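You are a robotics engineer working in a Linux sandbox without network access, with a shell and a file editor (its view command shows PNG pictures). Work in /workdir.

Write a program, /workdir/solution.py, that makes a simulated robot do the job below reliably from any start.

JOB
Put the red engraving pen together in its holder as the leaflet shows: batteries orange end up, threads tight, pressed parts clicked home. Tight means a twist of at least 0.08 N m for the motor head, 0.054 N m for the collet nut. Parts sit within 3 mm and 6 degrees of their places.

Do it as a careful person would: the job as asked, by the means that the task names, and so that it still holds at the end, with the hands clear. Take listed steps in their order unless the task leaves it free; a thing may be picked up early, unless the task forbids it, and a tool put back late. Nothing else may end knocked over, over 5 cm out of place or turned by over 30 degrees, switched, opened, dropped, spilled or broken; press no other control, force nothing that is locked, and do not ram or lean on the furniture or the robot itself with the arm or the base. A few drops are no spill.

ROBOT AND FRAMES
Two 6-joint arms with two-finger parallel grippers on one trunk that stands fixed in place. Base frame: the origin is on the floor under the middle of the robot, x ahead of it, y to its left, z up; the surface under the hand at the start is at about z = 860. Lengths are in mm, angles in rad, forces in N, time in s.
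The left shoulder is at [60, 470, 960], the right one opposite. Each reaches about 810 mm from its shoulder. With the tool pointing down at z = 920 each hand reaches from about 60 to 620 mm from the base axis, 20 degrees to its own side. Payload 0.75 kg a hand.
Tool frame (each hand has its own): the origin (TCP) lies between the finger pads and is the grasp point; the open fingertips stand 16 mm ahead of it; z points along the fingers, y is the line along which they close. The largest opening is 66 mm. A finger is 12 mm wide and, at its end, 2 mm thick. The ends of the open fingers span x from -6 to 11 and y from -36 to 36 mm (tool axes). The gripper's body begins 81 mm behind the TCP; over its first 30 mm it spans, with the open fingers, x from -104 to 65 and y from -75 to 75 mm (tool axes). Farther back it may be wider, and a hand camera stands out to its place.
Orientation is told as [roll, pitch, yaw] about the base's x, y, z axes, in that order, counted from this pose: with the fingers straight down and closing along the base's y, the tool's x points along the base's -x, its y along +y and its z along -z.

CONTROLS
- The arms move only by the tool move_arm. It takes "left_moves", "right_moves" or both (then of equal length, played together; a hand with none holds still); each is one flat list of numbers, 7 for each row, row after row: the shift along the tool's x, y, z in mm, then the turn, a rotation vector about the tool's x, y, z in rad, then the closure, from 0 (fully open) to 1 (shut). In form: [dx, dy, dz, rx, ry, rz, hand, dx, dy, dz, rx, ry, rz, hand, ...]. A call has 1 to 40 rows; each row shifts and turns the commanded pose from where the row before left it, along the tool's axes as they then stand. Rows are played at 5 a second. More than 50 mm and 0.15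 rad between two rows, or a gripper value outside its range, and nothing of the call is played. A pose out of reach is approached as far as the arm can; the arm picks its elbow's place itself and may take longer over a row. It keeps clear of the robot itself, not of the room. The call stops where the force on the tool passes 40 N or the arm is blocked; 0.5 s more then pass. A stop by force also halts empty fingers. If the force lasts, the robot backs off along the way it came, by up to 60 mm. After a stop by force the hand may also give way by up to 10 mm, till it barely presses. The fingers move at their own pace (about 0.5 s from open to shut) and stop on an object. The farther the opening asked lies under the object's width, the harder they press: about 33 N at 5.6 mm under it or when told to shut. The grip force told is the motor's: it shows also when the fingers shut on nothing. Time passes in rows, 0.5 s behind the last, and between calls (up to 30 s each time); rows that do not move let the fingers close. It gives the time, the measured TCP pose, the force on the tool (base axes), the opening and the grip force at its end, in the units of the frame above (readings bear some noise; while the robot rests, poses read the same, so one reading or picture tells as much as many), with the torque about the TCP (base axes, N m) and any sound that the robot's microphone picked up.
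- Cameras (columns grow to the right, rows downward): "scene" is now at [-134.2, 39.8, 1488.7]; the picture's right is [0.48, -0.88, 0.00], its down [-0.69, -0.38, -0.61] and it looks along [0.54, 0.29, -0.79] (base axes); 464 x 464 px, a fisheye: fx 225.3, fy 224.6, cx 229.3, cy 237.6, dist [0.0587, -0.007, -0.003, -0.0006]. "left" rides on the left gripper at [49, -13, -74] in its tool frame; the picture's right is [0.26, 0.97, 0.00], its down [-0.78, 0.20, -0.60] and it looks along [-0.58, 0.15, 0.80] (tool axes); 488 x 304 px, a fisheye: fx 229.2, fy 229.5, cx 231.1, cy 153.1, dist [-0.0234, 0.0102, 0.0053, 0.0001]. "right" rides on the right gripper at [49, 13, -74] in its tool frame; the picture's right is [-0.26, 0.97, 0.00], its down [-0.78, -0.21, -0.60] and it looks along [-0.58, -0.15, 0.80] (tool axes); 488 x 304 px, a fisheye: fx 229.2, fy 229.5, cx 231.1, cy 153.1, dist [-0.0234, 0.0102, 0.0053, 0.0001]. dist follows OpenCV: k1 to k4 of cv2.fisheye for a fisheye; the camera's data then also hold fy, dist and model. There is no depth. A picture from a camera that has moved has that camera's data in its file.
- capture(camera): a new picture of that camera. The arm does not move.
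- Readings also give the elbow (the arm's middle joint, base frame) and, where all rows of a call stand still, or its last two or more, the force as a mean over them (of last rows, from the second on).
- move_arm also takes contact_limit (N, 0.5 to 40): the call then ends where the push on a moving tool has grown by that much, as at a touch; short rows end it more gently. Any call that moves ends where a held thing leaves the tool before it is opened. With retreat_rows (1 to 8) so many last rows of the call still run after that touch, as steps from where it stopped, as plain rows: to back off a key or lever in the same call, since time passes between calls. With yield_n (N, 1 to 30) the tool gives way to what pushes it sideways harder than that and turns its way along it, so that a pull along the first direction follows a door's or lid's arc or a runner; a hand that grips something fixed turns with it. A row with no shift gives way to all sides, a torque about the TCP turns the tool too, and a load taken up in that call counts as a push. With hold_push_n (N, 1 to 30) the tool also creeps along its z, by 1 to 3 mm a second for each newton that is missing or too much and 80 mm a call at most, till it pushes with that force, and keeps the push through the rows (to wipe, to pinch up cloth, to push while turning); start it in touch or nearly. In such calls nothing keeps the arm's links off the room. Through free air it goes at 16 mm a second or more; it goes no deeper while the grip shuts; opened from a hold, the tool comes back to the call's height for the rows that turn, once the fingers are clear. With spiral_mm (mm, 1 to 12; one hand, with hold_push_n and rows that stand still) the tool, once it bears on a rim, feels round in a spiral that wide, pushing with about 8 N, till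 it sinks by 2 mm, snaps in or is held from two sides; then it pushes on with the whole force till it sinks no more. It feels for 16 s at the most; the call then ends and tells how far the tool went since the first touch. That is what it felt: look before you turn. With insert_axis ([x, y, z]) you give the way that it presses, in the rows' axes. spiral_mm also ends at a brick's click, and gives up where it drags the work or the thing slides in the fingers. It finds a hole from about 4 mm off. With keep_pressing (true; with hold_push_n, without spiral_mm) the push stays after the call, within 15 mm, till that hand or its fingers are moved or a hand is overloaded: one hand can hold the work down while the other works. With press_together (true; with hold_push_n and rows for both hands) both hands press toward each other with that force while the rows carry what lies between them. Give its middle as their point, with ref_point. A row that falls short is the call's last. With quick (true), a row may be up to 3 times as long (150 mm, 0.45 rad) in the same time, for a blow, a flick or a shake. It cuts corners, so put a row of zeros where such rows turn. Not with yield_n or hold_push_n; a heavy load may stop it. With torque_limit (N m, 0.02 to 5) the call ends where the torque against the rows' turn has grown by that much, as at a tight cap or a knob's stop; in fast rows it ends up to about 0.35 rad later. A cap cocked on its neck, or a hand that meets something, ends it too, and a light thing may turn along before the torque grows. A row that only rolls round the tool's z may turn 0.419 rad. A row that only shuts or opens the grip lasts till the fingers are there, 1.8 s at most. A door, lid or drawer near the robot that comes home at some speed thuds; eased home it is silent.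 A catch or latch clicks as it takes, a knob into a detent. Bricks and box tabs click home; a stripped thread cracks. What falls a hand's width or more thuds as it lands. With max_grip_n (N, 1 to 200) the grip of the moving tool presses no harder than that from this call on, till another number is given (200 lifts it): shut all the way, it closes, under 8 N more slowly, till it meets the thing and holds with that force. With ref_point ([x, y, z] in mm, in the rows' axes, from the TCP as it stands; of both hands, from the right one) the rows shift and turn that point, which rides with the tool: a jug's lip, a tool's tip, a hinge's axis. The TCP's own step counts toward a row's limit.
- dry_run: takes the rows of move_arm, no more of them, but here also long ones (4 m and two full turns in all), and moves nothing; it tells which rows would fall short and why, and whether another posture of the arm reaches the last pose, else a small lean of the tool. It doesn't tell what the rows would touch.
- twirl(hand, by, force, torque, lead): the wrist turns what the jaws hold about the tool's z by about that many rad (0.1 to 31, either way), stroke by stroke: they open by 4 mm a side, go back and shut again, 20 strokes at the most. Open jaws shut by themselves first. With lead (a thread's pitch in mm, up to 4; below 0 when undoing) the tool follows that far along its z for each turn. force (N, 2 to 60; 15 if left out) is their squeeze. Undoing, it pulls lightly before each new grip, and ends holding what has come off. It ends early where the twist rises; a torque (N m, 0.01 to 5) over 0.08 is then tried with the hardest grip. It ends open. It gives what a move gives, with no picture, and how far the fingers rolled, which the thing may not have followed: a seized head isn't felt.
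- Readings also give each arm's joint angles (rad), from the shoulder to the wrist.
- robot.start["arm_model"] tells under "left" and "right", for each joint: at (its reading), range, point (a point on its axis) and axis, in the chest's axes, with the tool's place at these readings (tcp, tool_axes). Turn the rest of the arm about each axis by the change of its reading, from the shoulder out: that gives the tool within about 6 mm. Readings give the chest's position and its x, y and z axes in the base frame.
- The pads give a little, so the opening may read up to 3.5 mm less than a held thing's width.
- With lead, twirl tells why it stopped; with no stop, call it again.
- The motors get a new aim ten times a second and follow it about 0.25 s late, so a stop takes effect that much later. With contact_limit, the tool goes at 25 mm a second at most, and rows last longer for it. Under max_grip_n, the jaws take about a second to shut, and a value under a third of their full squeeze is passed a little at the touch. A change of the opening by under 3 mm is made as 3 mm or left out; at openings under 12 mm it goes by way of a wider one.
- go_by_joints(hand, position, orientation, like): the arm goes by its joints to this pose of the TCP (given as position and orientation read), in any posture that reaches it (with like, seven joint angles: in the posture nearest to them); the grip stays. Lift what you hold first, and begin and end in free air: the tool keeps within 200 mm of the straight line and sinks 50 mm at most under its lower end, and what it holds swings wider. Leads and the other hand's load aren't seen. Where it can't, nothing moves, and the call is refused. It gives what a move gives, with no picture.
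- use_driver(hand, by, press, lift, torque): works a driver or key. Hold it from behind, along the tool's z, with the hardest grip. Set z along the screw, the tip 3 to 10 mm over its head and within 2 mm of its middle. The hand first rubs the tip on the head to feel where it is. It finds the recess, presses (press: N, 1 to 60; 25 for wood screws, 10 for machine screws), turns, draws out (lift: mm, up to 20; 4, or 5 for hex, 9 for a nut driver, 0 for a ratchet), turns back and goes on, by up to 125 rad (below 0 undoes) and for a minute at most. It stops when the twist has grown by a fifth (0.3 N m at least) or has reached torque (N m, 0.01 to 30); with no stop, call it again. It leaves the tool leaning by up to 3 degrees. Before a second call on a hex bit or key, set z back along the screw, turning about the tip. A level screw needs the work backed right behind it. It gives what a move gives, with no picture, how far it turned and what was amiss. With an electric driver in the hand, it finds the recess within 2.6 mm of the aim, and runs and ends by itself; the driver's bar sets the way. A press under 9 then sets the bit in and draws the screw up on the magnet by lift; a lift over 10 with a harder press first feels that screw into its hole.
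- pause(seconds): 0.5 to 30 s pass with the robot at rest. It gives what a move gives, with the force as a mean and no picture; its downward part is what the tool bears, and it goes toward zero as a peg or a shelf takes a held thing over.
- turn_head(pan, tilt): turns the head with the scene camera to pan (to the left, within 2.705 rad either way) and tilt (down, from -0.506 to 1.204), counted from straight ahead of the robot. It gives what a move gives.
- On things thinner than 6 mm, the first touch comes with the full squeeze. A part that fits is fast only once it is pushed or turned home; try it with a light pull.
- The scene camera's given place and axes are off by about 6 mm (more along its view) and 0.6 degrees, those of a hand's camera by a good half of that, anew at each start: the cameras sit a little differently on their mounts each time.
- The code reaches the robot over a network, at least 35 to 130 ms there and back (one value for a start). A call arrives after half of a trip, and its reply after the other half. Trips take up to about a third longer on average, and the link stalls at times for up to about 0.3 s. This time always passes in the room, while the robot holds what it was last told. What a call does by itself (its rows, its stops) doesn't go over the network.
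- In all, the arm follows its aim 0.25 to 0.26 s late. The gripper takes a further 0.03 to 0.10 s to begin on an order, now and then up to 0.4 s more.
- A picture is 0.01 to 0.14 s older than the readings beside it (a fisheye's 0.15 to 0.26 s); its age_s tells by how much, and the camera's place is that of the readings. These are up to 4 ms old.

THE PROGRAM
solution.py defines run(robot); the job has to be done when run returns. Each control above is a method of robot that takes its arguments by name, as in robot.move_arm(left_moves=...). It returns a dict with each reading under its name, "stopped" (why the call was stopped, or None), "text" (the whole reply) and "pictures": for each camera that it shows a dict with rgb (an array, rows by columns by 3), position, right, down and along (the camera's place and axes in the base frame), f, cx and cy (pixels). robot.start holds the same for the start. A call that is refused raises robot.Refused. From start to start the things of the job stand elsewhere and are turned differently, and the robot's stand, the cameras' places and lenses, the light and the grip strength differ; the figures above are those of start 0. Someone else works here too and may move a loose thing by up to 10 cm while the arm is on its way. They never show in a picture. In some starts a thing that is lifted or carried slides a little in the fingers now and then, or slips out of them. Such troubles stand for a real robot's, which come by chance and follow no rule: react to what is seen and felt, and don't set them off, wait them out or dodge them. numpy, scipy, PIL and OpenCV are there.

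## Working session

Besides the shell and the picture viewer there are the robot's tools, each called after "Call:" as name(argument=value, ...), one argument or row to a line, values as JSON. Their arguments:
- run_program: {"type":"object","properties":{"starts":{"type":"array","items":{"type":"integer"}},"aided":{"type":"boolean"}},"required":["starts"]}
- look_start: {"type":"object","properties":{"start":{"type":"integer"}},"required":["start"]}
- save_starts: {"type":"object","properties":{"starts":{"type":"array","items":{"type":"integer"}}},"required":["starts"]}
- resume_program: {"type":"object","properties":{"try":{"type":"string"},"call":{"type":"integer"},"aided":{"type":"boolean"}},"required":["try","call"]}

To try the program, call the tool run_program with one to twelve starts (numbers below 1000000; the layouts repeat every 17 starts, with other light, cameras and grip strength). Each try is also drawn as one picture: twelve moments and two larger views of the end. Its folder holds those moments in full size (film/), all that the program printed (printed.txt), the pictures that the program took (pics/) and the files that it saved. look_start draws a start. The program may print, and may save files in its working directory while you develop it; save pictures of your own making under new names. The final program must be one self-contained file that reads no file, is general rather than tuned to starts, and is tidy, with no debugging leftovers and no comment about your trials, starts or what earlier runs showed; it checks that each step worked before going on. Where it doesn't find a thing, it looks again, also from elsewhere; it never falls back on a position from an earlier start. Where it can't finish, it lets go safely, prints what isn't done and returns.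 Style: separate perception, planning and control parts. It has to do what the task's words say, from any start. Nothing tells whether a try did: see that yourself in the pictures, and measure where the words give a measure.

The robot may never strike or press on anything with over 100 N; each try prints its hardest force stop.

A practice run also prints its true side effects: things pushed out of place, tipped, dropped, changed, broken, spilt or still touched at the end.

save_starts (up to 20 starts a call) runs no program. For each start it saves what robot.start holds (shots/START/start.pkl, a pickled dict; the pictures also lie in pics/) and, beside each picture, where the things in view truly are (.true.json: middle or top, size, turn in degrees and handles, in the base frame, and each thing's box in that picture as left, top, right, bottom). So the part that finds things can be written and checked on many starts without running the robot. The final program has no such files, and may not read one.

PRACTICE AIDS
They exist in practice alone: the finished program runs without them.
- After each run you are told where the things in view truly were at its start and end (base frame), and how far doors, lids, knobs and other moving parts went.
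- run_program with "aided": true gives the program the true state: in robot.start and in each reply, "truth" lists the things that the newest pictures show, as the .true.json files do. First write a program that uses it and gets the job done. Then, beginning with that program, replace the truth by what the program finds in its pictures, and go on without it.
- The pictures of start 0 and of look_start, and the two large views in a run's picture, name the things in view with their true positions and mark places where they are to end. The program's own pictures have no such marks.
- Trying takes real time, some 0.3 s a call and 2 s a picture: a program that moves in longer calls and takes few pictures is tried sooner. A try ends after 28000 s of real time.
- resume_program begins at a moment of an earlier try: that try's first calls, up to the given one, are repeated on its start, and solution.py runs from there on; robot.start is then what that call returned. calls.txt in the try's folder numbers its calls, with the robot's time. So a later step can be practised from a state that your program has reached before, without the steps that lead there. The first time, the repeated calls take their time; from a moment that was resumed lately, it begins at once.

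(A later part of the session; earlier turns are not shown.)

```bash
cd /workdir; cat dev/g_run.py
```

```text
class Job:
    """The leaflet's steps: each part is taken, put on its base, made fast and checked."""
    ATTEMPTS = 10
    THREAD = 3 * 2 * np.pi
    FIRM_SQUEEZE = 30.
    OFFSETS = ((0, 0), (0, 0), (0, 0), (2, 0), (-2, 0), (0, 2), (0, -2), (3, 3), (-3, -3))

    def __init__(self, robot):
        self.place = Workplace(robot)
        self.arms, self.planner = self.place.arms, self.place.planner
        self.shunned, self.turned, self.planned = [], 0., None

    @property
    def clicked(self):
        return 'snap' in self.place.rig.heard

    def shows(self, arms, part, base):
        return self.place.look(arms, part, base) > self.place.SEEN * part.plainness

    def do(self, step):
        """Does one step.  After trouble it gets clear and goes on from wherever the part then is."""
        part, base = self.place.things[step.part], self.place.things[step.base]
        self.shunned, self.turned, self.place.rig.heard, trouble = [], 0., '', None
        for _ in range(self.ATTEMPTS):
            try:
                if trouble:
                    self.recover(part, step, base, isinstance(trouble, BadGrip))
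                self.place.take_stock()
                if part not in self.place.bodies:
                    self.place.search(part)
                if part.carrier not in (base, *self.arms):
                    self.take(part, step, base)
                if part.carrier is not base:
                    self.put_on(part.carrier, part, step, base)
                if step.fastening == 'thread':
                    self.screw(part, step, base)
                if step.fastening == 'snap' and not self.clicked:
                    self.push_again(part, step, base)
                return self.check(part, step, base)
            except Trouble as caught:
                trouble = caught
                if isinstance(trouble, Lost):
                    break
                print(f'Trouble with the {part.name}: {trouble}.')
        raise trouble

    def approach(self, arm, part, grip, opening, base=None):
        """Brings the open fingers down around the part.  `grip` is the tool's pose in the part's frame."""
        def over(height):
            return shifted(part.pose @ grip, UP * height)

        highest = max(body.top for body in self.place.bodies[2:] if body is part or (base and body.rides_on(base)))
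        clear = highest - apply(over(0), GRIP_POINT)[2] + 10
        postures = self.planner.fine_postures(arm, [over(0), over(clear + 22)])
        if not postures:
            raise Trouble(f'the {arm.side} hand cannot get at the {part.name}')
        self.place.travel(arm, postures[1], postures[:1])
        arm.set_width(opening)
        arm.glide(over(clear))
        if not self.shows([arm], part, base):
            if not base:
                self.place.forget(part)
            raise Trouble(f'the {part.name} is not where it was')
        if self.place.missed:
            raise Trouble('something seems to have been moved')
        for _ in range(3):
            arm.glide(over(4))
            arm.align(over(4), GRIP_POINT, .8, np.clip(opening / 2 - part.radius - 2, 2, 5))
            left = arm.sink(over(0))
            if abs(left) < 2.5:
                break
        if abs(left) > 3:
            raise Trouble(f'the fingers do not get around the {part.name}')

    def take(self, part, step, base):
        """Picks the part up, if possible with a grip that also serves to put it on."""
        for goal in (base, None):
            with contextlib.suppress(Trouble):
                arm, frame, grip = self.planner.grasp(self.arms, part, step, goal, self.shunned)
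                break
        else:
            self.place.forget(part)
            raise Trouble(f'no hand can take the {part.name}')
        part.place = part.place @ frame
        self.shunned.append((arm, (part.pose @ grip)[:3, :3]))
        self.approach(arm, part, grip, step.opening)
        arm.set_width(0, step.squeeze)
        part.put(part.pose, arm)
        self.feel(arm, part, step)
        self.place.look([arm], part)
        arm.rise(50)
        self.feel(arm, part, step)

    @staticmethod
    def holds(arm, step):
        return .5 * step.width < arm.width < step.width + 4

    def feel(self, arm, part, step):
        """Makes sure that the fingers hold the part, and notes how far they squash it."""
        if not self.holds(arm, step):
            raise Trouble(f'the {part.name} is not in the fingers')
        if part.name == 'sleeve':
            part.squash(arm.pose[:3, 1], arm.width + .6)

    def watch(self, arm, part, step, base):
        """Sees with both cameras where the held part and its base are."""
        self.feel(arm, part, step)
        if self.place.look(self.arms, part, base) < self.place.SEEN * part.plainness * .7:
            raise BadGrip(f'the {part.name} does not show in the fingers')
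        slip = twist_between(self.planned, part.place)
        if abs(slip[:3] @ part.place[:3, 2]) > 5 or norm(slip[3:]) > 10 * DEG:
            raise Trouble(f'the {part.name} has shifted in the fingers')

    def put_on(self, arm, part, step, base):
        """Brings the held part to its base, feels it in and pushes it home."""
        turn, (low, high) = self.planner.seating(arm, part, step, base)
        self.planned = part.place

        def at(height):
            return base.pose @ pose(UP * height, rot_z(turn)) @ inverse(part.place)

        self.place.travel(arm, high, [low])
        target = base.point(step.mouths[0] - 15)
        self.place.move(arm.partner, self.planner.viewpoint(arm.partner, target, 0, 50, 165, [low, high]))
        self.watch(arm, part, step, base)
        for mouth, depth in zip(step.mouths, [*np.add(step.mouths[1:], 10), step.rest - 1]):
            # The cap has ample room over the burr; if it sticks there, it is held with its shut end down.
            roomy = part.clear and mouth == step.top
            offsets = self.OFFSETS[:2] if roomy else self.OFFSETS
            if not any(self.enter(arm, part, step, base, at, mouth, depth, offset) for offset in offsets):
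                if roomy:
                    part.place = part.reversed(part.place)
                raise BadGrip(f'the {part.name} does not go on')
        if step.fastening == 'snap':
            self.snap(arm, at(step.seat))
        self.release(arm, part, step, base)

    def enter(self, arm, part, step, base, at, mouth, depth, offset):
        """Tries once to get the part through a narrow place and on down to the depth.  Returns whether it got there."""
        arm.glide(at(mouth + 8))
        self.watch(arm, part, step, base)
        goal = shifted(at(mouth + 3), np.r_[offset, 0] * step.play)
        arm.align(goal, part.place[:3, 3], step.play, 5 if mouth == step.top else 2.5)
        if arm.sink(shifted(goal, -8 * UP), part.place[:3, 3]) > 1:
            self.watch(arm, part, step, base)
        if (inverse(base.pose) @ part.pose)[2, 3] < mouth - 1:
            left = arm.sink(at(depth), part.place[:3, 3], 5, min(9, 2 * step.squeeze) if depth < step.rest else 3)
            return self.clicked or left < {'drop': 8, 'snap': 5}.get(step.fastening, 3)
        return False

    def snap(self, arm, home):
        """Presses harder and harder, until the held part clicks."""
        for push in (6, 12, 17, 22, 28):
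            if not self.clicked:
                arm.press(home, push)

    def push_again(self, part, step, base):
        """Takes a new grip on a part that sits on its base, and presses it."""
        arm, R, _ = self.planner.strokes(self.arms, part, step)
        self.place.park(arm.partner)
        self.approach(arm, part, inverse(part.pose) @ hand_at(part.point(step.grip), R), step.opening, base)
        arm.set_width(0)
        self.snap(arm, shifted(arm.pose, (step.seat - step.rest) * UP))
        self.release(arm, part, step, base)

    def release(self, arm, part, step, base):
        """Lets go of the part, which is then the base's, and draws the hand out."""
        arm.relax()
        arm.set_width(step.opening)
        part.put(part.pose, base)
        part.shapes = part.whole
        self.withdraw(arm)

    def withdraw(self, arm):
        """Lifts the hand above the things that stand under it, and opens it if it is empty."""
        tip = apply(arm.pose, GRIP_POINT)
        load = [body for body in self.place.bodies if body.carrier is arm]
        lowest = min([tip[2]] + [apply(body.pose, body.skin)[:, 2].min() for body in load])
        tops = [body.top for body in self.place.bodies[2:] if body not in load and norm((body.middle - tip)[:2]) < 45]
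        height = max(tops + [TABLE_Z + 40]) + 22 - lowest
        if height > 3:
            arm.rise(height)
        if not load:
            arm.set_width(FULL_WIDTH)

    def screw(self, part, step, base):
        """Turns the part down with a light grip until the fingers slip on it, and then tightens it with a firm one."""
        arm, R, sweep = self.planner.strokes(self.arms, part, step)
        self.place.park(arm.partner)
        part.place = pose(UP * part.place[2, 3])
        self.approach(arm, part, inverse(part.pose) @ hand_around(part.point(step.grip), R), step.opening, base)
        arm.bias[2] = 0
        fall, heights = (step.rest - step.seat) * sweep / self.THREAD, []
        for _ in range(int(2 * self.THREAD / sweep)):
            self.stroke(arm, part, step, R, sweep, step.twirl)
            self.turned += .85 * sweep / self.THREAD
            heights.append(part.place[2, 3])
            stalled = len(heights) > 3 and heights[-4] - heights[-1] < 1.2 * fall
            if stalled and self.turned > 1 and heights[-1] < step.seat + self.turned / 2:
                break
        else:
            raise Trouble(f'the {part.name} does not screw down')
        for tug in step.tugs:
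            if self.stroke(arm, part, step, R, tug * DEG, self.FIRM_SQUEEZE):
                break
        self.withdraw(arm)

    def stroke(self, arm, part, step, R, sweep, squeeze):
        """Grips, turns clockwise with a little push, lets go, swings back and looks.

        Returns whether the heavy holder has turned along, which takes about twice the twist that is asked for.
        """
        centre, holder = part.point(step.grip), self.place.holder
        T, before = hand_around(centre, R), holder.place
        arm.set_width(0, squeeze)
        miss = arm.orbit(shifted(T, -.8 * UP), centre, 0, -sweep)
        arm.set_width(step.opening)
        if norm(miss) > 6:
            raise Trouble(f'the hand strays as it turns the {part.name}')
        arm.bias[:3] += (miss * [1, 1, 0] + arm.orbit(T, centre, -sweep, 0)) / 4
        self.place.look([arm], part, part.carrier, wrenched=True)
        part.place = pose(UP * part.place[2, 3])
        return twist_between(before, holder.place)[5] < -2 * DEG

    def check(self, part, step, base):
        """Makes sure that the part sits where the leaflet has it."""
        if step.fastening == 'drop':
            part.place = pose(UP * step.rest)
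            if self.place.look(self.arms, part, base, widely=False) < .42:
                return self.place.forget(part)
            part.put(part.pose, None)
            raise Trouble(f'the {part.name} sticks in the {base.name}')
        place = part.place = pose(UP * step.seat, rot_z(heading(part.place[:, 0])))
        shows, height = self.shows(self.arms, part, base), part.place[2, 3]
        if not self.clicked and (not shows or height > step.rest + 2.5):
            part.put(part.pose, None)
            raise Trouble(f'the {part.name} does not sit in its place')
        if step.fastening == 'snap' and not self.clicked and height > step.seat + .6:
            raise Trouble(f'the {part.name} does not click home')
        part.place = part.place if part.square else place

    def recover(self, part, step, base, let_go):
        """Gets the hands clear after trouble.  With `let_go`, a part that is still held is put down."""
        arm = part.carrier
        if arm in self.arms:
            *aside, height = apply(inverse(base.pose), part.point(0))
            held, entered = self.holds(arm, step), norm(np.array(aside)) < 4 and height < step.top - 1
            if entered and (height < step.rest + 4 or not held):
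                self.release(arm, part, step, base)
                part.place = pose(UP * step.rest, rot_z(heading(part.place[:, 0])))
                if step.fastening != 'drop' and not self.shows(self.arms, part, base):
                    self.place.forget(part)
            elif not held:
                self.place.forget(part)
        for arm in self.arms:
            if arm.closure == 1 and part.carrier is not arm:
                arm.relax()
                arm.set_width(step.opening)
            self.withdraw(arm)
        if let_go and part.carrier in self.arms:
            self.put_down(part.carrier, part, step)

    def put_down(self, arm, part, step):
        """Sets the held part down on a free spot of the board."""
        T = self.planner.resting_place(arm, part, self.place.board) @ inverse(part.place)
        low, high = self.planner.shaft(arm, T, 50)[1]
        self.place.travel(arm, high, [low])
        self.place.look([arm], part)
        arm.glide(shifted(T, 15 * UP))
        arm.sink(shifted(T, -4 * UP), force=0)
        self.release(arm, part, step, self.place.board)

    def stand_back(self, steps_left):
        """Puts down what is still held, and takes both hands away from the work."""
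        for step in steps_left[:1]:
            with contextlib.suppress(Trouble):
                self.recover(self.place.things[step.part], step, self.place.things[step.base], True)
        for arm in self.arms:
            with contextlib.suppress(Trouble):
                self.place.park(arm)


def run(robot):
    """Does the job.  Whatever ends it early, the hands let go and stand back."""
    job, left = Job(robot), list(STEPS)
    try:
        job.place.survey()
        while left:
            job.do(left[0])
            print(f'The {left.pop(0).part} is in place' + (' and has clicked.' if job.clicked else '.'))
    except Exception as trouble:
        print(f'Not done ({trouble}):', ', '.join(step.part for step in left))
    job.stand_back(left)
```

```bash
cd /workdir; cat tools/lib2.py; ls runs/065_start150; sed -n '575,625p' runs/065_start150/calls.txt | cut -c1-260; cat dev/e_ctrl.py
```

```text
import sys,pickle,json,glob,time,os
for f in ('a_geom','b_model','c_see','d_plan','e_ctrl','f_job','g_run','z_dev'):
    if os.path.exists(f'/workdir/dev/{f}.py'): exec(compile(open(f'/workdir/dev/{f}.py').read(),f,'exec'))
def grid(ims,cols,out='/workdir/tmp/a.png'):
    h=max(i.shape[0] for i in ims); w=max(i.shape[1] for i in ims); ims=[cv2.copyMakeBorder(i,0,h-i.shape[0],0,w-i.shape[1],0) for i in ims]
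    while len(ims)%cols: ims.append(np.zeros_like(ims[0]))
    cv2.imwrite(out,np.vstack([np.hstack(ims[i:i+cols]) for i in range(0,len(ims),cols)]))
def rundir(n): return glob.glob('/workdir/runs/%03d_*'%int(n))[0]
def view(run,call):
    f=glob.glob(rundir(run)+'/v%04d_*.pkl'%int(call))[-1]; b,a,p=load(f); return Eyes(b),[revive(x) for x in p],f.split('/')[-1][:-4]
COL=[(200,0,0),(0,0,220),(0,150,0),(0,140,255),(160,0,160),(120,120,0),(0,0,0)]
def plot(curves,title='',w=310,h=300):
    im=np.full((h,w,3),255,'u1'); X=np.concatenate([c[0] for c in curves]); Y=np.concatenate([c[1] for c in curves])
    x0,x1,y0,y1=X.min(),X.max()+1e-9,Y.min(),Y.max()+1e-9
    fx=lambda x:(30+(x-x0)/(x1-x0)*(w-38)); fy=lambda y:(h-18-(y-y0)/(y1-y0)*(h-36))
    for lo,hi,ax in ((x0,x1,0),(y0,y1,1)):
        st=10**np.floor(np.log10((hi-lo)/2.5)); st*=1 if (hi-lo)/st<8 else 2 if (hi-lo)/st<16 else 5
        for v in np.arange(np.ceil(lo/st),hi/st)*st:
            if ax==0: cv2.line(im,(int(fx(v)),15),(int(fx(v)),h-15),(220,)*3); cv2.putText(im,'%g'%round(v,4),(int(fx(v))-8,h-3),0,.35,(0,0,0))
            else: cv2.line(im,(28,int(fy(v))),(w,int(fy(v))),(220,)*3); cv2.putText(im,'%g'%round(v,4),(0,int(fy(v))+3),0,.35,(0,0,0))
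    for (x,y),c in zip(curves,COL):
        P=np.c_[fx(np.array(x)),fy(np.array(y))].round().astype(int); cv2.polylines(im,[P],False,c,1,cv2.LINE_AA)
        for p in P: cv2.circle(im,tuple(p.tolist()),2,c,-1)
    cv2.putText(im,title,(35,11),0,.4,(0,0,0)); return im
def rd(run): run=str(run); return glob.glob('/workdir/runs/%03d_%s'%(int(run.split('_')[0]),'start'+run.split('_')[1] if '_' in run else '*'))[0]
def V(run,c):
    f=glob.glob(rd(run)+'/v%04d_*.pkl'%c)[-1]; b,a,p=load(f); return Eyes(b),[revive(x) for x in p],{x.name:x for x in b}
def LOG(run): return {n:(name,kw,r) for n,name,kw,r in pickle.load(open(rd(run)+'/log.pkl','rb'))}
calls.txt
ck_0.pkl
ck_1.pkl
ck_2.pkl
ck_3.pkl
ck_4.pkl
ck_5.pkl
ck_6.pkl
film
film.png
log.pkl
pics
printed.txt
solution.py
v0004_glance.pkl
v0009_glance.pkl
v0017_glance.pkl
v0020_glance.pkl
v0024_glance.pkl
v0030_glance.pkl
v0035_glance.pkl
v0042_glance.pkl
v0047_glance.pkl
v0053_glance.pkl
v0056_glance.pkl
v0061_glance.pkl
v0064_glance.pkl
v0070_glance.pkl
v0074_glance.pkl
v0077_glance.pkl
v0080_glance.pkl
v0089_glance.pkl
v0092_glance.pkl
v0096_glance.pkl
v0102_glance.pkl
v0108_glance.pkl
v0112_glance.pkl
v0118_glance.pkl
v0125_glance.pkl
v0129_glance.pkl
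v0135_glance.pkl
v0140_glance.pkl
v0147_barr.pkl
v0153_barr.pkl
v0162_barr.pkl
v0166_barr.pkl
v0189_barr.pkl
v0196_firs.pkl
v0202_firs.pkl
v0218_firs.pkl
v0222_firs.pkl
v0242_firs.pkl
v0251_seco.pkl
v0257_seco.pkl
v0267_seco.pkl
v0271_seco.pkl
v0287_seco.pkl
v0298_moto.pkl
v0304_moto.pkl
v0316_moto.pkl
v0320_moto.pkl
v0343_moto.pkl
v0351_moto.pkl
v0357_moto.pkl
v0363_moto.pkl
v0369_moto.pkl
v0375_moto.pkl
v0381_moto.pkl
v0387_moto.pkl
v0393_moto.pkl
v0399_moto.pkl
v0405_moto.pkl
v0411_moto.pkl
v0417_moto.pkl
v0423_moto.pkl
v0429_moto.pkl
v0435_moto.pkl
v0441_moto.pkl
v0447_moto.pkl
v0452_moto.pkl
v0458_slee.pkl
v0464_slee.pkl
v0475_slee.pkl
v0479_slee.pkl
v0499_slee.pkl
v0510_nose.pkl
v0516_nose.pkl
v0526_nose.pkl
v0530_nose.pkl
v0552_nose.pkl
v0562_burr.pkl
v0567_burr.pkl
575 844.1 s move_arm
576 845.5 s go_by_joints
577 846.5 s go_by_joints
578 851.2 s move_arm
579 853.1 s go_by_joints
580 854.2 s go_by_joints
581 855.8 s go_by_joints
582 856.9 s go_by_joints
# ======================================================================================================
# Control
# ======================================================================================================

class Rig:
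    """The robot: makes the calls, keeps both arms' readings up to date and collects what is heard."""

    def __init__(self, robot):
        self.robot, self.heard = robot, ''
        self.arms = left, right = [Arm(self, side, robot.start) for side in ('left', 'right')]
        left.partner, right.partner = right, left

    def call(self, name, **arguments):
        """Calls one of the robot's controls and returns the reply."""
        try:
            reply = getattr(self.robot, name)(**arguments)
        except self.robot.Refused as refusal:
            raise Trouble(f'{name} was refused: {refusal}') from None
        self.heard += reply.get('heard') or ''
        for arm in self.arms if 'left_position' in reply else ():
            arm.note(reply)
        return reply

    def pictures(self, arms):
        """New pictures from these hands.  Pictures lag, so the arms first rest for a moment."""
        self.call('pause', seconds=.5)
        return [arm.picture() for arm in arms]


class Arm:
    """One arm.  `pose` is the true pose of its tool, `aim` the pose that its motors were last told.

    The joints are soft and stick, so the aim has to lead the wanted pose by what weight, friction and
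    push take away.  `bias` is a further lead that is learned from the misses where the arm works.
    """
    STIFFNESS = np.array([290., 290., 295., 110., 110., 110.]) * 1e3
    SAG = np.array([.0117, .007, .014])
    FRICTION = np.array([.003, .0085, .0075, .004, .0035, .004])

    def __init__(self, rig, side, start):
        model = start['arm_model'][side]
        self.rig, self.side, self.partner, self.latest = rig, side, None, None
        self.linkage = Linkage(side, np.add(model['point'][1], np.round(start['chest position'])))
        self.calibration = Calibration(self.linkage)
        self.note(start)
        self.mount = self.given_mount = inverse(self.read) @ camera_pose(start['pictures'][side])
        self.gripper = Gripper(self.mount)
        self.aim, self.bias, self.closure = self.read, np.zeros(6), 0.

    def note(self, reply):
        self.q = self.linkage.from_reading(reply[f'{self.side}_joint angles'])
        R = Rotation.from_euler('xyz', reply[f'{self.side}_orientation']).as_matrix() @ FINGERS_DOWN
        self.read = pose(reply[f'{self.side}_position'], R)
        self.pose = self.calibration.true(self.q, self.read)
        self.width = reply[f'{self.side}_grip_width']

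    def picture(self):
        data = self.rig.call('capture', camera=self.side)['pictures'][self.side]
        self.latest = Picture(data, self.pose, self.mount, self.calibration.doubt(self.q), self,
                              self.gripper.solids(self.partner.pose, self.partner.width))
        return self.latest

    def learn(self, cov):
        """Takes the fitted pose of the latest picture into the calibration."""
        correction = twist_between(self.calibration.true(self.q, self.read), self.latest.base)
        self.calibration.learn(self.q, correction, cov)
        self.pose = self.calibration.true(self.q, self.read)

    def motors(self, T, near=None):
        q = self.calibration.motors(nudged(T, self.bias), self.q if near is None else near)
        if q is None:
            raise Trouble(f'a pose is out of the {self.side} arm\'s reach')
        return q

    def leading(self, q, way=np.zeros(6), push=0.):
        """The aim that holds the motors at q while they are about to move that way.

        With `push`, the fingertips also press straight down with that force.
        """
        loads, J = self.calibration.loads(q), self.linkage.jacobian(q)
        friction = self.FRICTION * np.r_[1, abs(loads[1, 0]), 1, 1, 1, 1] * np.tanh(8 * unit(way))
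        rise = (lever(self.linkage.forward(q)[:3, :3] @ GRIP_POINT) @ J)[2]
        return self.linkage.forward(q - loads @ self.SAG + friction - push * rise / self.STIFFNESS)

    def miss(self, T, point=GRIP_POINT):
        """How far the tool's own point lies from where the pose would have it."""
        return apply(T, point) - apply(self.pose, point)

    def outward(self):
        return unit((self.pose[:3, 3] - self.linkage.shoulder) * [1, 1, 0])

    def swing_to(self, q, splits=3):
        """Goes by the joints to these motor angles, in shorter legs where the robot refuses a long one."""
        told = q - self.calibration.loads(q) @ self.SAG
        aim = self.linkage.forward(told)
        try:
            reply = self.rig.call('go_by_joints', hand=self.side, position=aim[:3, 3].tolist(),
                                  orientation=Rotation.from_matrix(aim[:3, :3] @ FINGERS_DOWN).as_euler('xyz').tolist(),
                                  like=self.linkage.to_reading(told).tolist())
        except Trouble:
            if not splits:
                raise
            self.swing_to((self.q + q) / 2, splits - 1)
            self.swing_to(q, splits - 1)
        else:
            self.aim, self.bias = aim, np.zeros(6)
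            self.check(reply)

    def play(self, aims, still=0, **options):
        """Sends the motors through these aims, one a row unless they lie far apart."""
        rows = []
        for aim in aims:
            twist = twist_between(self.aim, aim)
            parts = int(max(norm(twist[:3]) / 45, norm(twist[3:]) / .14)) + 1
            for _ in range(parts):
                rows += [*twist.reshape(2, 3).dot(self.aim[:3, :3]).ravel() / parts, self.closure]
                self.aim = nudged(self.aim, twist / parts)
        rows += [0, 0, 0, 0, 0, 0, self.closure] * still
        for first in range(0, len(rows), 7 * 40):
            moves = {f'{self.side}_moves': [float(x) for x in rows[first:first + 7 * 40]]}
            self.check(self.rig.call('move_arm', **moves, **options))

    def check(self, reply):
        """Raises trouble if the move was stopped, fell short or met something."""
        fault = reply['stopped'] or ', '.join(words for words in ('out of reach', 'leant on') if words in reply['text'])
        if fault:
            self.aim, self.bias = self.leading(self.q), np.zeros(6)
            raise Trouble(f'a move of the {self.side} arm went wrong ({fault})')

    def follow(self, poses, still=0):
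        """Moves the tool through these poses, one a row."""
        path = [self.motors(self.pose)]
        for T in poses:
            path.append(self.motors(T, path[-1]))
        ways = np.diff(path, axis=0)
        self.play([self.leading(q, way) for q, way in zip(path, [ways[0], *ways])], still)

    def glide(self, T, pace=6.):
        """Moves the tool straight to a pose."""
        twist = twist_between(self.pose, T)
        rows = int(max(norm(twist[:3]) / pace, norm(twist[3:]) / .06)) + 1
        self.follow([nudged(self.pose, twist * (i + 1) / rows) for i in range(rows)])

    def rise(self, height):
        """Lifts the tool straight up, slowly at first."""
        shares = np.linspace(0, 1, int(height ** .5 * 1.6))[1:] ** 1.5
        self.follow([shifted(self.pose, UP * height * share) for share in shares])

    def orbit(self, T, centre, start, end):
        """Swings the tool about an upright axis, between two angles that count from the pose.  Returns the miss."""
        angles = np.linspace(start, end, int(abs(end - start) / (7 * DEG)) + 2)[1:]
        poses = [nudged(T, np.r_[0, 0, 0, 0, 0, angle], centre) for angle in angles]
        self.follow(poses, 1)
        return self.miss(poses[-1])

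    def align(self, T, point, within, room):
        """Brings the tool's own point down to the pose's, keeping within `room` of its upright.

        The joints stick and jump in small moves, so each try takes a run-up, always from the same side.
        """
        aside = np.cross(UP, self.outward()) * room
        for attempt in range(8):
            miss, turn = self.miss(T, point), twist_between(self.pose, T)[3:]
            ease = 1 + attempt / 8
            if norm(miss[:2]) < within * ease and -2.5 < miss[2] < 1.5 and norm(turn) < .8 * DEG * ease:
                return
            if attempt:
                self.bias += lever(-T[:3, :3] @ point) @ np.r_[miss, turn] * max(.35, .8 / attempt ** .5)
            self.follow([shifted(T, aside * a + UP * h) for a, h in
                         ((.5, 9), (1, 15), (.5, 12), (0, 9), (0, 6), (0, 3), (0, 0))], 1)

    def sink(self, T, point=GRIP_POINT, pace=3., force=3.):
        """Lowers the tool's own point to the pose's, or till it bears on something.  Returns the height left."""
        start, top = self.aim, -self.miss(T, point)[2]
        lowest, push = np.inf, 0.
        while True:
            miss, outward = self.miss(T, point), self.outward()
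            left = -miss[2]
            lowest, push = (left, 0.) if left < lowest - .7 else (lowest, push + 3)
            if left < .7 or push > force:
                return left
            down = np.clip(left, 1.5, pace)
            if not push:
                start = shifted(start, outward * np.clip(miss @ outward * .5, -.15 * down, .15 * down))
            bearing = twist_between(self.leading(self.q), self.leading(self.q, push=push))
            aim = nudged(shifted(start, UP * (lowest - top - down)), bearing)
            self.play([nudged(self.aim, twist_between(self.aim, aim) / 2), aim])

    def press(self, T, push):
        """Holds the tool toward a pose while it presses down."""
        q = self.motors(T)
        aim = self.leading(q, self.motors(shifted(T, -UP)) - q, push)
        self.play([nudged(self.aim, twist_between(self.aim, aim) / 2), aim], 2)

    def relax(self):
        """Takes all push out of the joints without moving them."""
        self.play([self.leading(self.motors(self.pose))])

    def set_width(self, width, squeeze=FULL_SQUEEZE):
        """Opens or shuts the fingers, and waits until they are there."""
        closure = 1 - width / FULL_WIDTH
        for _ in range(4 * (closure != self.closure)):
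            self.closure, before = closure, self.width
            self.play([], 1, max_grip_n=squeeze)
            if squeeze > 8 or abs(self.width - before) < 1:
                break
```

```bash
cd /workdir; cat dev/z_dev.py; cat dev/d_plan.py
```

```text
# ---- development harness (not part of the final program) ----
import pickle, time, traceback, io, os, sys, functools
np.set_printoptions(precision=1,suppress=True,linewidth=250)
D6=np.array([1,1,1,57.3,57.3,57.3])
class Rec:
    def __init__(s,r): s.r=r; s.start=r.start; s.Refused=r.Refused; s.n=0; s.log=[]; s.clock=r.start.get('clock',0); s.truth=r.start.get('truth')
    def __getattr__(s,name):
        f=getattr(s.r,name)
        def g(**kw):
            s.n+=1
            try: d=f(**kw)
            except s.Refused as e: print('  REFUSED',s.n,name,str(e)[:150]); s.n-=1; raise
            s.clock=d.get('clock',s.clock); s.truth=d.get('truth',s.truth); s.log.append((s.n,name,kw,{k:v for k,v in d.items() if k!='pictures'}))
            snd=[l for l in d.get('text','').split('\n') if l and not l.startswith(('left','right','clock','chest','head pan','picture','truth','stops so far'))]
            if snd and name!='capture': print('  ![%d %s]'%(s.n,name),' | '.join(snd)[:300])
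            return d
        return g
REC=None
class Pk(pickle.Pickler):
    def persistent_id(s,o):
        if o is REC and o is not None: return 'robot'
        if isinstance(o,type) and globals().get(o.__name__) is o and o.__module__==Rec.__module__: return o.__name__
        if isinstance(o,dict) and o and all(isinstance(k,float) for k in o): return 'empty'
        if isinstance(o,np.ndarray) and o.dtype==np.float32 and o.ndim==3: return 'none'
class Up(pickle.Unpickler):
    def persistent_load(s,k): return REC if k=='robot' else {} if k=='empty' else None if k=='none' else globals()[k]
def dump(o,f): 
    with open(f,'wb') as h: Pk(h).dump(o)
def load(f): return Up(open(f,'rb')).load()
def revive(p): p.image=cv2.GaussianBlur(p.rgb.astype('f4'),(0,0),.7); return p
def overlay(eyes,p,sc=2,wanted=None):
    im=cv2.resize(np.ascontiguousarray(p.rgb[:,:,::-1]),None,fx=sc,fy=sc,interpolation=cv2.INTER_CUBIC); o=eyes.outline(p,wanted); off,c=p.find_edges(o.pixels,o.normals,2)
    for u,r,k in zip(o.pixels,off,c): cv2.circle(im,tuple(np.round(((u+.5)*sc-.5)*8).astype(int).tolist()),6,(0,255,0) if abs(r)<.6 and k>2 else (255,0,255),-1,cv2.LINE_AA,3)
    return np.ascontiguousarray(im[::-1,::-1]) if p.arm else im
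LIMIT=[1]
def hook(cls,name,after=None,before=None):
    f=cls.__dict__[name]; static=isinstance(f,staticmethod); f=f.__func__ if static else f
    @functools.wraps(f)
    def g(*a,**k):
        state=before(*a,**k) if before else None; n0=REC.n if REC else 0; t0=time.process_time()
        try: r=f(*a,**k)
        except Trouble as e:
            if not getattr(e,'told',0): print('  TROUBLE',REC and REC.n,name,e); e.told=1
            raise
        if after and REC:
            t=after(r,state,*a,**k)
            if t: print('%d-%d %s %s'%(n0,REC.n,name,t)+(' cpu%.0f'%(time.process_time()-t0) if time.process_time()-t0>3 else ''))
        return r
    setattr(cls,name,staticmethod(g) if static else g)
def tipdesc(T): return 't%.0f h%.0f%s'%(np.arccos(-T[2,2])/DEG,heading(T[:3,2])/DEG,'f' if T[2,0]>0 else '')
def _look(r,st,W,arms,part,base=None,*x,**k):
    pics=[a.latest for a in arms]; dump((W.bodies,None,pics),'v%04d_%s.pkl'%(REC.n,part.name[:4]))
    s='%s %.2f'%(part.name[:6],r)
    if k.get('wrenched') and r>.35: return
    for a,p,T in zip(arms,pics,st[0]): s+=' %s:%.2f/%.2f%s'%(a.side[0],W.eyes.score([p]),W.eyes.score([p],[part]),twist_between(T,p.base)[:3])
    tw=twist_between(st[1],part.place); s+=' mv%.1f/%.1f'%(norm(tw[:3]),norm(tw[3:])/DEG)
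    if base: rel=inverse(base.pose)@part.pose; s+=' rel%s lean%.1f'%(rel[:3,3],np.arccos(min(1,rel[2,2]))/DEG)
    return s
def _glance(r,st,W,arm,target,*v):
    if arm.latest is st: return 'NO VIEW %s'%(v[:3],)
    p=arm.latest; dump((W.bodies,None,[p]),'v%04d_glance.pkl'%REC.n)
    return '%s %s %.2f d%.0f %s'%(arm.side[0],'BAD' if not r else 'ok' if W.eyes.score([p])>.33 else 'unlocked',W.eyes.score([p]),norm(p.eye-target),tipdesc(p.base))
def _do(J,step):
    dump((J,REC.n),'ck_%d.pkl'%STEPS.index(step)); print('== STEP',STEPS.index(step),step.part,'call',REC.n,'t=%.0f real %.0f'%(REC.clock,time.time()-T0))
def hooks():
    hook(Workplace,'look',_look,lambda W,arms,part,*x,**k:([a.pose for a in arms],part.place))
    hook(Workplace,'glance',_glance,lambda W,arm,*a:arm.latest)
    hook(Workplace,'find_furniture',lambda r,s,W,*a:'%s %s'%(W.board.place[:2,3],W.leaflet.place[:2,3]))
    for n in ('search','travel','move'): hook(Workplace,n)
    hook(Workplace,'take_stock',lambda r,s,W:s and 'STOCK missed %s faint %s'%(s,[b.name for b in W.faint]),lambda W:[b.name for b in W.missed])
    hook(Finder,'find_holder',lambda r,s,F,pics,h:'%s %.0f score %.2f'%(h.place[:3,3],heading(h.place[:,0])/DEG,F.eyes.score(pics,[h])))
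    hook(Finder,'find',lambda r,s,F,pics,p,spots:'%s %.2f edge %.2f rel%s t%.0f h%.0f'%(p.name,r,F.eyes.score(pics,[p]),apply(inverse(F.board.pose),p.middle),np.arccos(np.clip(p.pose[2,2],-1,1))/DEG,heading(p.pose[:3,2])/DEG))
    hook(Planner,'grasp',lambda r,s,P,arms,part,*a:'%s %s part-tilt %.0f'%(r[0].side,tipdesc(part.pose@r[1]@r[2]),np.arccos(-r[2][2,2])/DEG))
    hook(Finder,'orient',lambda r,s,F,pics,p:'%s h%.0f t%.0f'%(' '.join('%.2f'%F.upright(x,p) for x in pics),heading(p.pose[:3,2])/DEG,np.arccos(p.pose[2,2])/DEG))
    hook(Planner,'seating',lambda r,s,P,arm,*a:tipdesc(arm.calibration.true(r[1][0])))
    hook(Planner,'strokes',lambda r,s,*a:'%s %s %.0f'%(r[0].side,tipdesc(r[1]),r[2]/DEG))
    hook(Arm,'align',lambda r,s,a,T,p,*x:'%s'%a.miss(T,p))
    hook(Arm,'sink',lambda r,s,a,T,p=GRIP_POINT,*x,**k:'%s'%a.miss(T,p))
    hook(Arm,'press',lambda r,s,a,T,f:'%d %s'%(f,a.miss(T)))
    hook(Arm,'set_width',lambda r,s,a,w,*f:w==0 and not STROKE[0] and 'width %.1f'%a.width)
    STROKE=[0]
    def _stroke(r,s,J,arm,part,step,R,sweep,sq):
        STROKE[0]=0; m=arm.miss(hand_around(part.point(step.grip),R)); H=J.place.holder.place; d=REC.log[-5][3]
        y={t['name'].split()[-1]:t['yaw'] for t in REC.truth or [] if 'yaw' in t}
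        return '%d F%.0f T%.2f h%.1f holder%s %.1f miss%.1f bias%s %s'%(sq,d[arm.side+'_grip_force'],d[arm.side+'_torque'][2],part.place[2,3],H[:2,3]-(20,0),heading(H[:,0])/DEG,norm(m),arm.bias[:3],' '.join('%s%.0f'%(k[0].upper(),y[k]) for k in ('nut','head','barrel','holder') if k in y))+' TIGHT'*bool(r)
    hook(Job,'stroke',_stroke,lambda *a:STROKE.__setitem__(0,1))
    for n in ('approach','take','put_on','screw','check','put_down','snap','watch','feel'): hook(Job,n)
    def _rec(*a):
        LIMIT[0]-=1
        if LIMIT[0]<0: raise RuntimeError('too many troubles')
    hook(Job,'recover',None,_rec)
    hook(Job,'do',lambda r,s,J,st:tr(st.part.split()[-1],'holder'),_do)
_run=run
def main(robot): _run(robot)
def run(robot):
    global REC,T0
    REC=Rec(robot); T0=time.time(); hooks()
    try: main(REC)
    except Exception: print(traceback.format_exc(chain=False)[-900:])
    finally:
        pickle.dump(REC.log,open('log.pkl','wb')); print('END calls',REC.n,'t=%.0f real %.0f'%(REC.clock,time.time()-T0)); print(' '*3000)
def resume(robot,folder,k):
    J,REC.n=load('/workdir/runs/%s/ck_%s.pkl'%(folder,k))
    for a in J.arms: a.note(robot.start)
    return J
def go_on(robot,folder,k,end=9):
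    J=resume(robot,folder,k)
    for st in STEPS[k:end]: J.do(st)
    if end<9: _do(J,STEPS[end])
    else: [J.place.park(a) for a in J.arms]
def tr(*names):
    if REC.truth: print('   TRUE',*['%s %s y%d t%d z%s;'%(t['name'][:9],t['centre'][:2],t['yaw'],t['tilt'],t['foot_top_z']) for t in REC.truth or [] if any(n in t['name'] for n in names)])
# ======================================================================================================
# Planning
# ======================================================================================================

GRIP_POINT = np.array([3., 0., 13.])
FULL_WIDTH, FULL_SQUEEZE = 66., 200.


class Step(NamedTuple):
    """One step of the leaflet.  The heights are those of the part's foot over the foot of its base."""
    part: str
    base: str
    fastening: str
    top: float          # height at which the part passes over everything
    mouths: list        # heights at which it must be true within the play
    rest: float         # height at which it comes to rest or is let go
    seat: float         # height at which it ends
    play: float
    grip: float         # where it is held, over its foot
    opening: float
    width: float        # what the fingers read when they hold it
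    squeeze: float = FULL_SQUEEZE
    reach: float = 0.   # how far the fingers reach past its axis
    twirl: float = 0.   # the squeeze that runs it down its thread, too light to turn the holder along
    tugs: tuple = ()    # the sweeps, in degrees, of the firm strokes that tighten it


STEPS = [Step('barrel', 'holder', 'slide', 42, [42], 12, 12, .35, 55, 44, 20.6),
         Step('first battery', 'barrel', 'drop', 96, [96], 69, 4, .5, 36, 26, 9.1, 15),
         Step('second battery', 'barrel', 'drop', 96, [96], 69, 48, .5, 36, 26, 9.1, 15),
         Step('motor head', 'barrel', 'thread', 96, [96], 91.4, 86.4, .4, 32, 34, 17.5,
              twirl=11, tugs=(20, 14, 14)),
         Step('sleeve', 'motor head', 'slide', 66, [43], 16, 16, .4, 16, 40, 22, 3.5, reach=3.5),
         Step('nose ring', 'motor head', 'snap', 66, [66], 45.6, 44, .35, 6.2, 40, 24.1),
         Step('burr', 'motor head', 'snap', 66, [66], 55.6, 54.7, .3, 27, 20, 1.),
         Step('collet nut', 'motor head', 'thread', 93.6, [93.6, 66], 55.6, 53.3, .4, 8, 28, 12.5,
              twirl=12, tugs=(12,)),
         Step('cap', 'motor head', 'snap', 93.6, [93.6, 68.8], 54.2, 52.7, .9, 28, 38, 18.5, reach=1)]


def hand_at(point, R):
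    """The tool pose with these axes that has the point between its fingertips."""
    return pose(point - R @ GRIP_POINT, R)


def hand_around(point, R, reach=2.5):
    """The same with the fingers reaching farther past an upright axis, so that they cannot roll off."""
    return hand_at(point + reach * unit(R[:, 2] * [1, 1, 0]), R)


class Planner:
    """Finds postures and paths that are in reach and keep clear of the things and of the other arm."""
    LINK_RADIUS = 42.
    TRAVEL_MARGIN = 16.
    CLUTTER = 40.
    LEVERS = (600, 550, 450, 180, 230, 110)

    def __init__(self, bodies, obstacles):
        self.bodies, self.obstacles = bodies, obstacles

    @staticmethod
    def link_points(arm, q):
        shoulder, _, elbow, wrist = arm.calibration.joints(q)[:4]
        return np.vstack([np.linspace(shoulder, elbow, 8)[3:], np.linspace(elbow, wrist, 11)[1:]])

    def skin(self, arm, q, width):
        """Points over the arm and its load, the room that each needs, and how many lie on fingers and load."""
        T = arm.calibration.true(q)
        fine = [arm.gripper.fingers_skin(width)] + [apply(b.place, b.skin) for b in self.bodies if b.carrier is arm]
        fine, frame, links = apply(T, np.vstack(fine)), apply(T, arm.gripper.frame_skin), self.link_points(arm, q)
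        room = np.repeat([0, 4, self.LINK_RADIUS], [len(fine), len(frame), len(links)])
        return np.vstack([fine, frame, links]), room, len(fine)

    def gap_to_things(self, arm, q, width, touching=()):
        """The least gap from the arm at q to the things.  Its fingers and load may meet those in `touching`."""
        points, room, fine = self.skin(arm, q, width)
        gaps = [(points[:, 2] - room).min() - TABLE_Z]
        for body in self.bodies + self.obstacles:
            if body.carrier not in (arm, arm.partner):
                first = fine * (body in touching)
                gaps.append((body.distance(points[first:]) - room[first:]).min())
        return min(gaps)

    def gap_to_partner(self, arm, q, width, postures=()):
        """The least gap from the arm at q to the other arm, as that stands and in these postures."""
        (points, room, _), partner, gaps = self.skin(arm, q, width), arm.partner, []
        for posture in [partner.q, *postures]:
            T = partner.calibration.true(posture)
            solids = partner.gripper.solids(T, partner.width)
            solids += [(shape, T @ b.place) for b in self.bodies if b.carrier is partner for shape in b.shapes]
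            links = norm(points[:, None] - self.link_points(partner, posture)).min(1) - self.LINK_RADIUS - 5
            gaps += [links] + [shape.distance(apply(inverse(frame), points)) - 12 for shape, frame in solids]
        return (np.min(gaps, 0) - room).min()

    def clearance(self, arm, q):
        return min(self.gap_to_things(arm, q, arm.width), self.gap_to_partner(arm, q, arm.width))

    @staticmethod
    def posture(arm, T, near=np.zeros(6), slack=20.):
        """Motor angles for a pose that leave the arm some reach to spare, or None."""
        q = arm.calibration.motors(T, near)
        return None if q is None or arm.linkage.slack(arm.linkage.forward(q)) < slack else q

    @staticmethod
    def strain(arm, q):
        """How awkward a posture is for fine moves: stretched out, or with the wrist straight or twisted."""
        slack = arm.linkage.slack(arm.linkage.forward(q))
        return 12 / slack + 4 * max(0, .45 - abs(q[4])) + .25 * q[3] ** 2 + max(0, abs(q[5]) - 2.6) * 3

    def fine_postures(self, arm, poses):
        """Motor angles for poses that follow each other, all fit for fine moves, or None."""
        found = [np.zeros(6)]
        for T in poses:
            q = self.posture(arm, T, found[-1], 12)
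            if q is None or abs(q[4]) < .3 or (len(found) > 1 and np.abs(q - found[-1]).max() > 1):
                return None
            found.append(q)
        return found[1:]

    def shaft(self, arm, T, height):
        """The cost of working straight up and down over a pose, and the postures at both ends, or None."""
        postures = self.fine_postures(arm, [T, shifted(T, UP * height)])
        return postures and (max(self.strain(arm, q) for q in postures), postures)

    def leg_is_clear(self, arm, start, end, margin, stray=0.):
        """Whether a straight way in the joints keeps the margin, and `stray` more for each mm from its ends."""
        reach, done = np.abs(end - start) @ self.LEVERS + 1e-6, 0.
        while done < 1:
            gap = self.clearance(arm, start + (end - start) * done) - min(45, stray * reach * min(done, 1 - done))
            if gap < margin:
                return False
            done += max(gap - margin, 10) / reach
        return True

    def detours(self, arm, q):
        """Postures above this one and drawn back from it."""
        T = arm.calibration.true(q)
        back = unit((arm.linkage.shoulder - T[:3, 3]) * [1, 1, 0])
        shifts = [UP * rise + away for rise in (0, 40, 90, 160, 240)
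                  for away in (0, 70 * back, 160 * back, np.array([-110, 0, 0]))]
        found = [self.posture(arm, shifted(T, shift), q) for shift in shifts[1:]]
        return [via for via in found if via is not None and self.clearance(arm, via) > self.TRAVEL_MARGIN]

    def corners(self, arm, goal):
        """Postures from the present one to the goal, with a clear straight way from each to the next."""
        start, checked = arm.q, {}
        leaving, arriving = (min(self.TRAVEL_MARGIN, self.clearance(arm, q) - 2) for q in (start, goal))
        if arriving < -3:
            raise Trouble(f'the {arm.side} arm has no room where it is to go')
        if self.leg_is_clear(arm, start, goal, max(min(leaving, arriving), 8)):
            return [start, goal]

        def clear(a, b):
            if (id(a), id(b)) not in checked:
                margin = min(leaving if a is start else self.TRAVEL_MARGIN,
                             arriving if b is goal else self.TRAVEL_MARGIN)
                checked[id(a), id(b)] = self.leg_is_clear(arm, a, b, margin)
            return checked[id(a), id(b)]

        first, last = self.detours(arm, start), self.detours(arm, goal)
        paths = [[start, via, goal] for via in first + last] + [[start, a, b, goal] for a in first for b in last]
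        paths.sort(key=lambda path: norm(np.diff(path, axis=0) * [1, 1, .8, .3, .4, .2]).sum() + .1 * len(path))
        for path in paths:
            if clear(*path[:2]) and clear(*path[-2:]) and clear(*path[1:3]):
                return path
        raise Trouble(f'the {arm.side} arm has no clear way')

    def route(self, arm, goal):
        """Postures to stop at on the way to the goal.  The arm strays in long legs, so those near things are cut up."""
        def stops(start, end):
            if np.abs(end - start) @ self.LEVERS < 150 or self.leg_is_clear(arm, start, end, 0, .25):
                return [end]
            return stops(start, (start + end) / 2) + stops((start + end) / 2, end)

        path = self.corners(arm, goal)
        return [q for start, end in zip(path, path[1:]) for q in stops(start, end)]

    @staticmethod
    def cheapest(options, gap_of, wanted, least, complaint, kind=Trouble):
        """Of (cost, choice) pairs the best, where a gap that falls short of the wanted one costs too."""
        best, lowest = None, np.inf
        for cost, choice in sorted(options, key=lambda option: option[0]):
            if cost >= lowest:
                break
            gap = gap_of(choice)
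            cost += 2 * max(0, 1 - (gap - least) / (wanted - least)) ** 2
            if gap >= least and cost < lowest:
                best, lowest = choice, cost
        if best is None:
            raise kind(complaint)
        return best

    def viewpoint(self, arm, target, turn, tilt, distance, postures=(), unlike=()):
        """A posture from which the hand's camera sees the target, as nearly as asked as there is room.

        `turn` counts in degrees from the arm's own direction; `postures` are those that the other arm will
        take, and `unlike` are pictures that the view has to differ from.
        """
        options, toward, distances = [], heading(target - arm.linkage.shoulder), (135, 165, 190, 220, 260, 300)
        for aside, lean, away in itertools.product(range(-80, 81, 10), range(5, 66, 10), distances):
            R = leaning(toward + aside * DEG, lean * DEG)
            along = R @ arm.mount[:3, 2]
            q = self.posture(arm, pose(target - R @ arm.mount[:3, 3] - along * away, R))
            if q is not None and all(unit(target - other.eye) @ along < np.cos(20 * DEG) for other in unlike):
                cost = abs(aside - turn) / 50 + abs(lean - tilt) / 60 + 2 * abs(np.log(away / distance))
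                options.append((cost + .2 * self.strain(arm, q), q))

        def gap_of(q):
            T = arm.calibration.true(q)
            sight = np.linspace(target, apply(T, arm.mount[:3, 3]), 20)[2:]
            if min(body.distance(sight).min() for body in self.obstacles) < 12 or T[2, 3] < TABLE_Z + self.CLUTTER + 20:
                return -1
            gap = self.gap_to_things(arm, q, FULL_WIDTH)
            return min(gap, self.gap_to_partner(arm, q, FULL_WIDTH, postures)) if postures and gap > 12 else gap

        return self.cheapest(options, gap_of, 25, 12, f'the {arm.side} hand has nowhere to look from')

    def grips(self, arm, part, held):
        """The ways to take the part with the tool at `held` in its frame, or in a frame that it looks the same in.

        Gives for each the cost, that frame in the part's own, and the postures.
        """
        for frame in part.symmetries():
            T = part.pose @ frame @ held
            shaft = abs(T[2, 1]) < .3 and T[2, 2] < -.3 and self.shaft(arm, T, 50)
            if shaft:
                aside = (1 - T[:2, 2] @ unit(T[:2, 3] - arm.linkage.shoulder[:2]) / norm(T[:2, 2])) * norm(T[:2, 2])
                yield shaft[0] + 3 * abs(T[2, 1]) + .4 * aside, frame, shaft[1]

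    def seats(self, arm, base, part, step, held):
        """The ways to bring the part that is held so to its base: the cost, its turn there and the postures of each."""
        for turn in part.turns:
            T = base.pose @ pose(UP * step.rest, rot_z(turn)) @ held
            aside = abs(wrap(heading(T[:3, 2]) - heading(T[:3, 3] - arm.linkage.shoulder)))
            shaft = aside < 1.7 and self.shaft(arm, T, step.top - step.rest + 25)
            if shaft:
                yield shaft[0] + aside ** 2, turn, shaft[1]

    def grasp(self, arms, part, step, base, shunned):
        """The best arm for the part, the frame in which it is to be taken, and the tool's pose in that frame.

        With a base, the grip must also serve to put the part on it.  Grips like the shunned ones cost more.
        """
        options = []
        for arm, flip, tilt in itertools.product(arms, (0, np.pi), range(25, 96 if base else 156, 10)):
            held = hand_around(UP * step.grip, leaning(0, tilt * DEG) @ rot_z(flip), step.reach)
            seats = sorted(self.seats(arm, base, part, step, held), key=lambda seat: seat[0]) if base else [(0, 0, [])]
            for (cost, _, placing), (more, frame, picking) in itertools.product(seats[:1], self.grips(arm, part, held)):
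                cost += more + abs(min(tilt, 180 - tilt) - 45) / 40 + flip / 3
                cost += sum(np.exp(-norm(rotvec((part.pose @ frame @ held)[:3, :3] @ R.T)) ** 2 / .3)
                            for who, R in shunned if who is arm)
                options.append((cost, (arm, frame, held, picking, placing)))

        def gap_of(choice):
            arm, *_, picking, placing = choice
            return min([self.gap_to_things(arm, q, step.opening, [part]) for q in picking]
                       + [self.gap_to_things(arm, q, step.opening, self.bodies) for q in placing])

        return self.cheapest(options, gap_of, 8, -.5, f'no hand can take the {part.name} where it is')[:3]

    def seating(self, arm, part, step, base):
        """The best turn of the held part on its base, and the arm's postures at the foot and the top of its way."""
        options = [(cost, choice) for cost, *choice in self.seats(arm, base, part, step, inverse(part.place))]
        return self.cheapest(options, lambda choice: self.gap_to_things(arm, choice[1][0], arm.width, self.bodies),
                             8, -.5, f'the {part.name} is held so that it cannot be put on', BadGrip)

    def resting_place(self, arm, part, board):
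        """Where on the board the held part is best put down, so that it can be taken well from there."""
        held, options = inverse(part.place), []
        spin = pose(R=rot_z(-heading(held[:3, 2])))
        for spot, (_, attitudes) in itertools.product(level_grid((0, 0, BOARD_TOP), 70, 160, 20), part.stances(True)):
            for attitude in attitudes:
                T = shifted(attitude, apply(board.pose, spot)) @ spin
                shaft = (T @ held)[2, 2] < -.3 and self.shaft(arm, T @ held, 50)
                if shaft:
                    facing = max(-T[:2, 2] @ unit(T[:2, 3] - a.linkage.shoulder[:2]) for a in (arm, arm.partner))
                    options.append((shaft[0] - max(2 * facing, 2.5 * T[2, 2]) + norm(spot[:2]) / 200, (T, shaft[1])))

        def gap_of(choice):
            T, postures = choice
            around = min(b.distance(apply(T, part.skin) + 12 * UP).min() for b in self.bodies if b is not part)
            return min([around - 10] + [self.gap_to_things(arm, q, arm.width + 16, [board]) for q in postures])

        return self.cheapest(options, gap_of, 15, 1, f'there is nowhere to put the {part.name} down')[0]

    def strokes(self, arms, part, step):
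        """The best arm to turn the part with, and its tool's axes at the beginning of a stroke and the sweep."""
        point, options = part.point(step.grip), []
        for arm, tilt, sweep, middle in itertools.product(arms, (35, 45, 55, 65), (100, 75), range(-60, 61, 10)):
            azimuths = heading(point - arm.linkage.shoulder) + (middle + np.linspace(.5, -.5, 9) * sweep) * DEG
            poses = [hand_around(point, leaning(azimuth, tilt * DEG)) for azimuth in azimuths]
            postures = self.fine_postures(arm, [shifted(poses[0], UP * 60)] + poses + [shifted(poses[-1], UP * 60)])
            if postures:
                cost = np.mean([self.strain(arm, q) for q in postures]) + abs(tilt - 45) / 40 + (100 - sweep) / 20
                options.append((cost, (arm, poses[0][:3, :3], sweep * DEG, postures)))

        def gap_of(choice):
            return min(self.gap_to_things(choice[0], q, step.opening, self.bodies) for q in choice[-1])

        return self.cheapest(options, gap_of, 20, 4, f'no hand can turn the {part.name}')[:3]

    def parking(self, arm):
        """A posture that leaves the work to the other arm."""
        options = []
        for waist, radius, height in itertools.product((15, 30, 45, 60, 75), (230, 300), (1080, 1140, 1200)):
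            azimuth = arm.linkage.mirror * waist * DEG
            point = arm.linkage.shoulder * [1, 1, 0] + rot_z(azimuth) @ [radius, 0, height]
            q = self.posture(arm, pose(point, leaning(azimuth, 15 * DEG)))
            if q is not None:
                options.append((abs(waist - 45) / 60 + (height - 1080) / 200 + (radius - 230) / 300, q))
        return self.cheapest(options, lambda q: self.gap_to_things(arm, q, FULL_WIDTH), 45, 15,
                             f'the {arm.side} arm has nowhere to wait')
```

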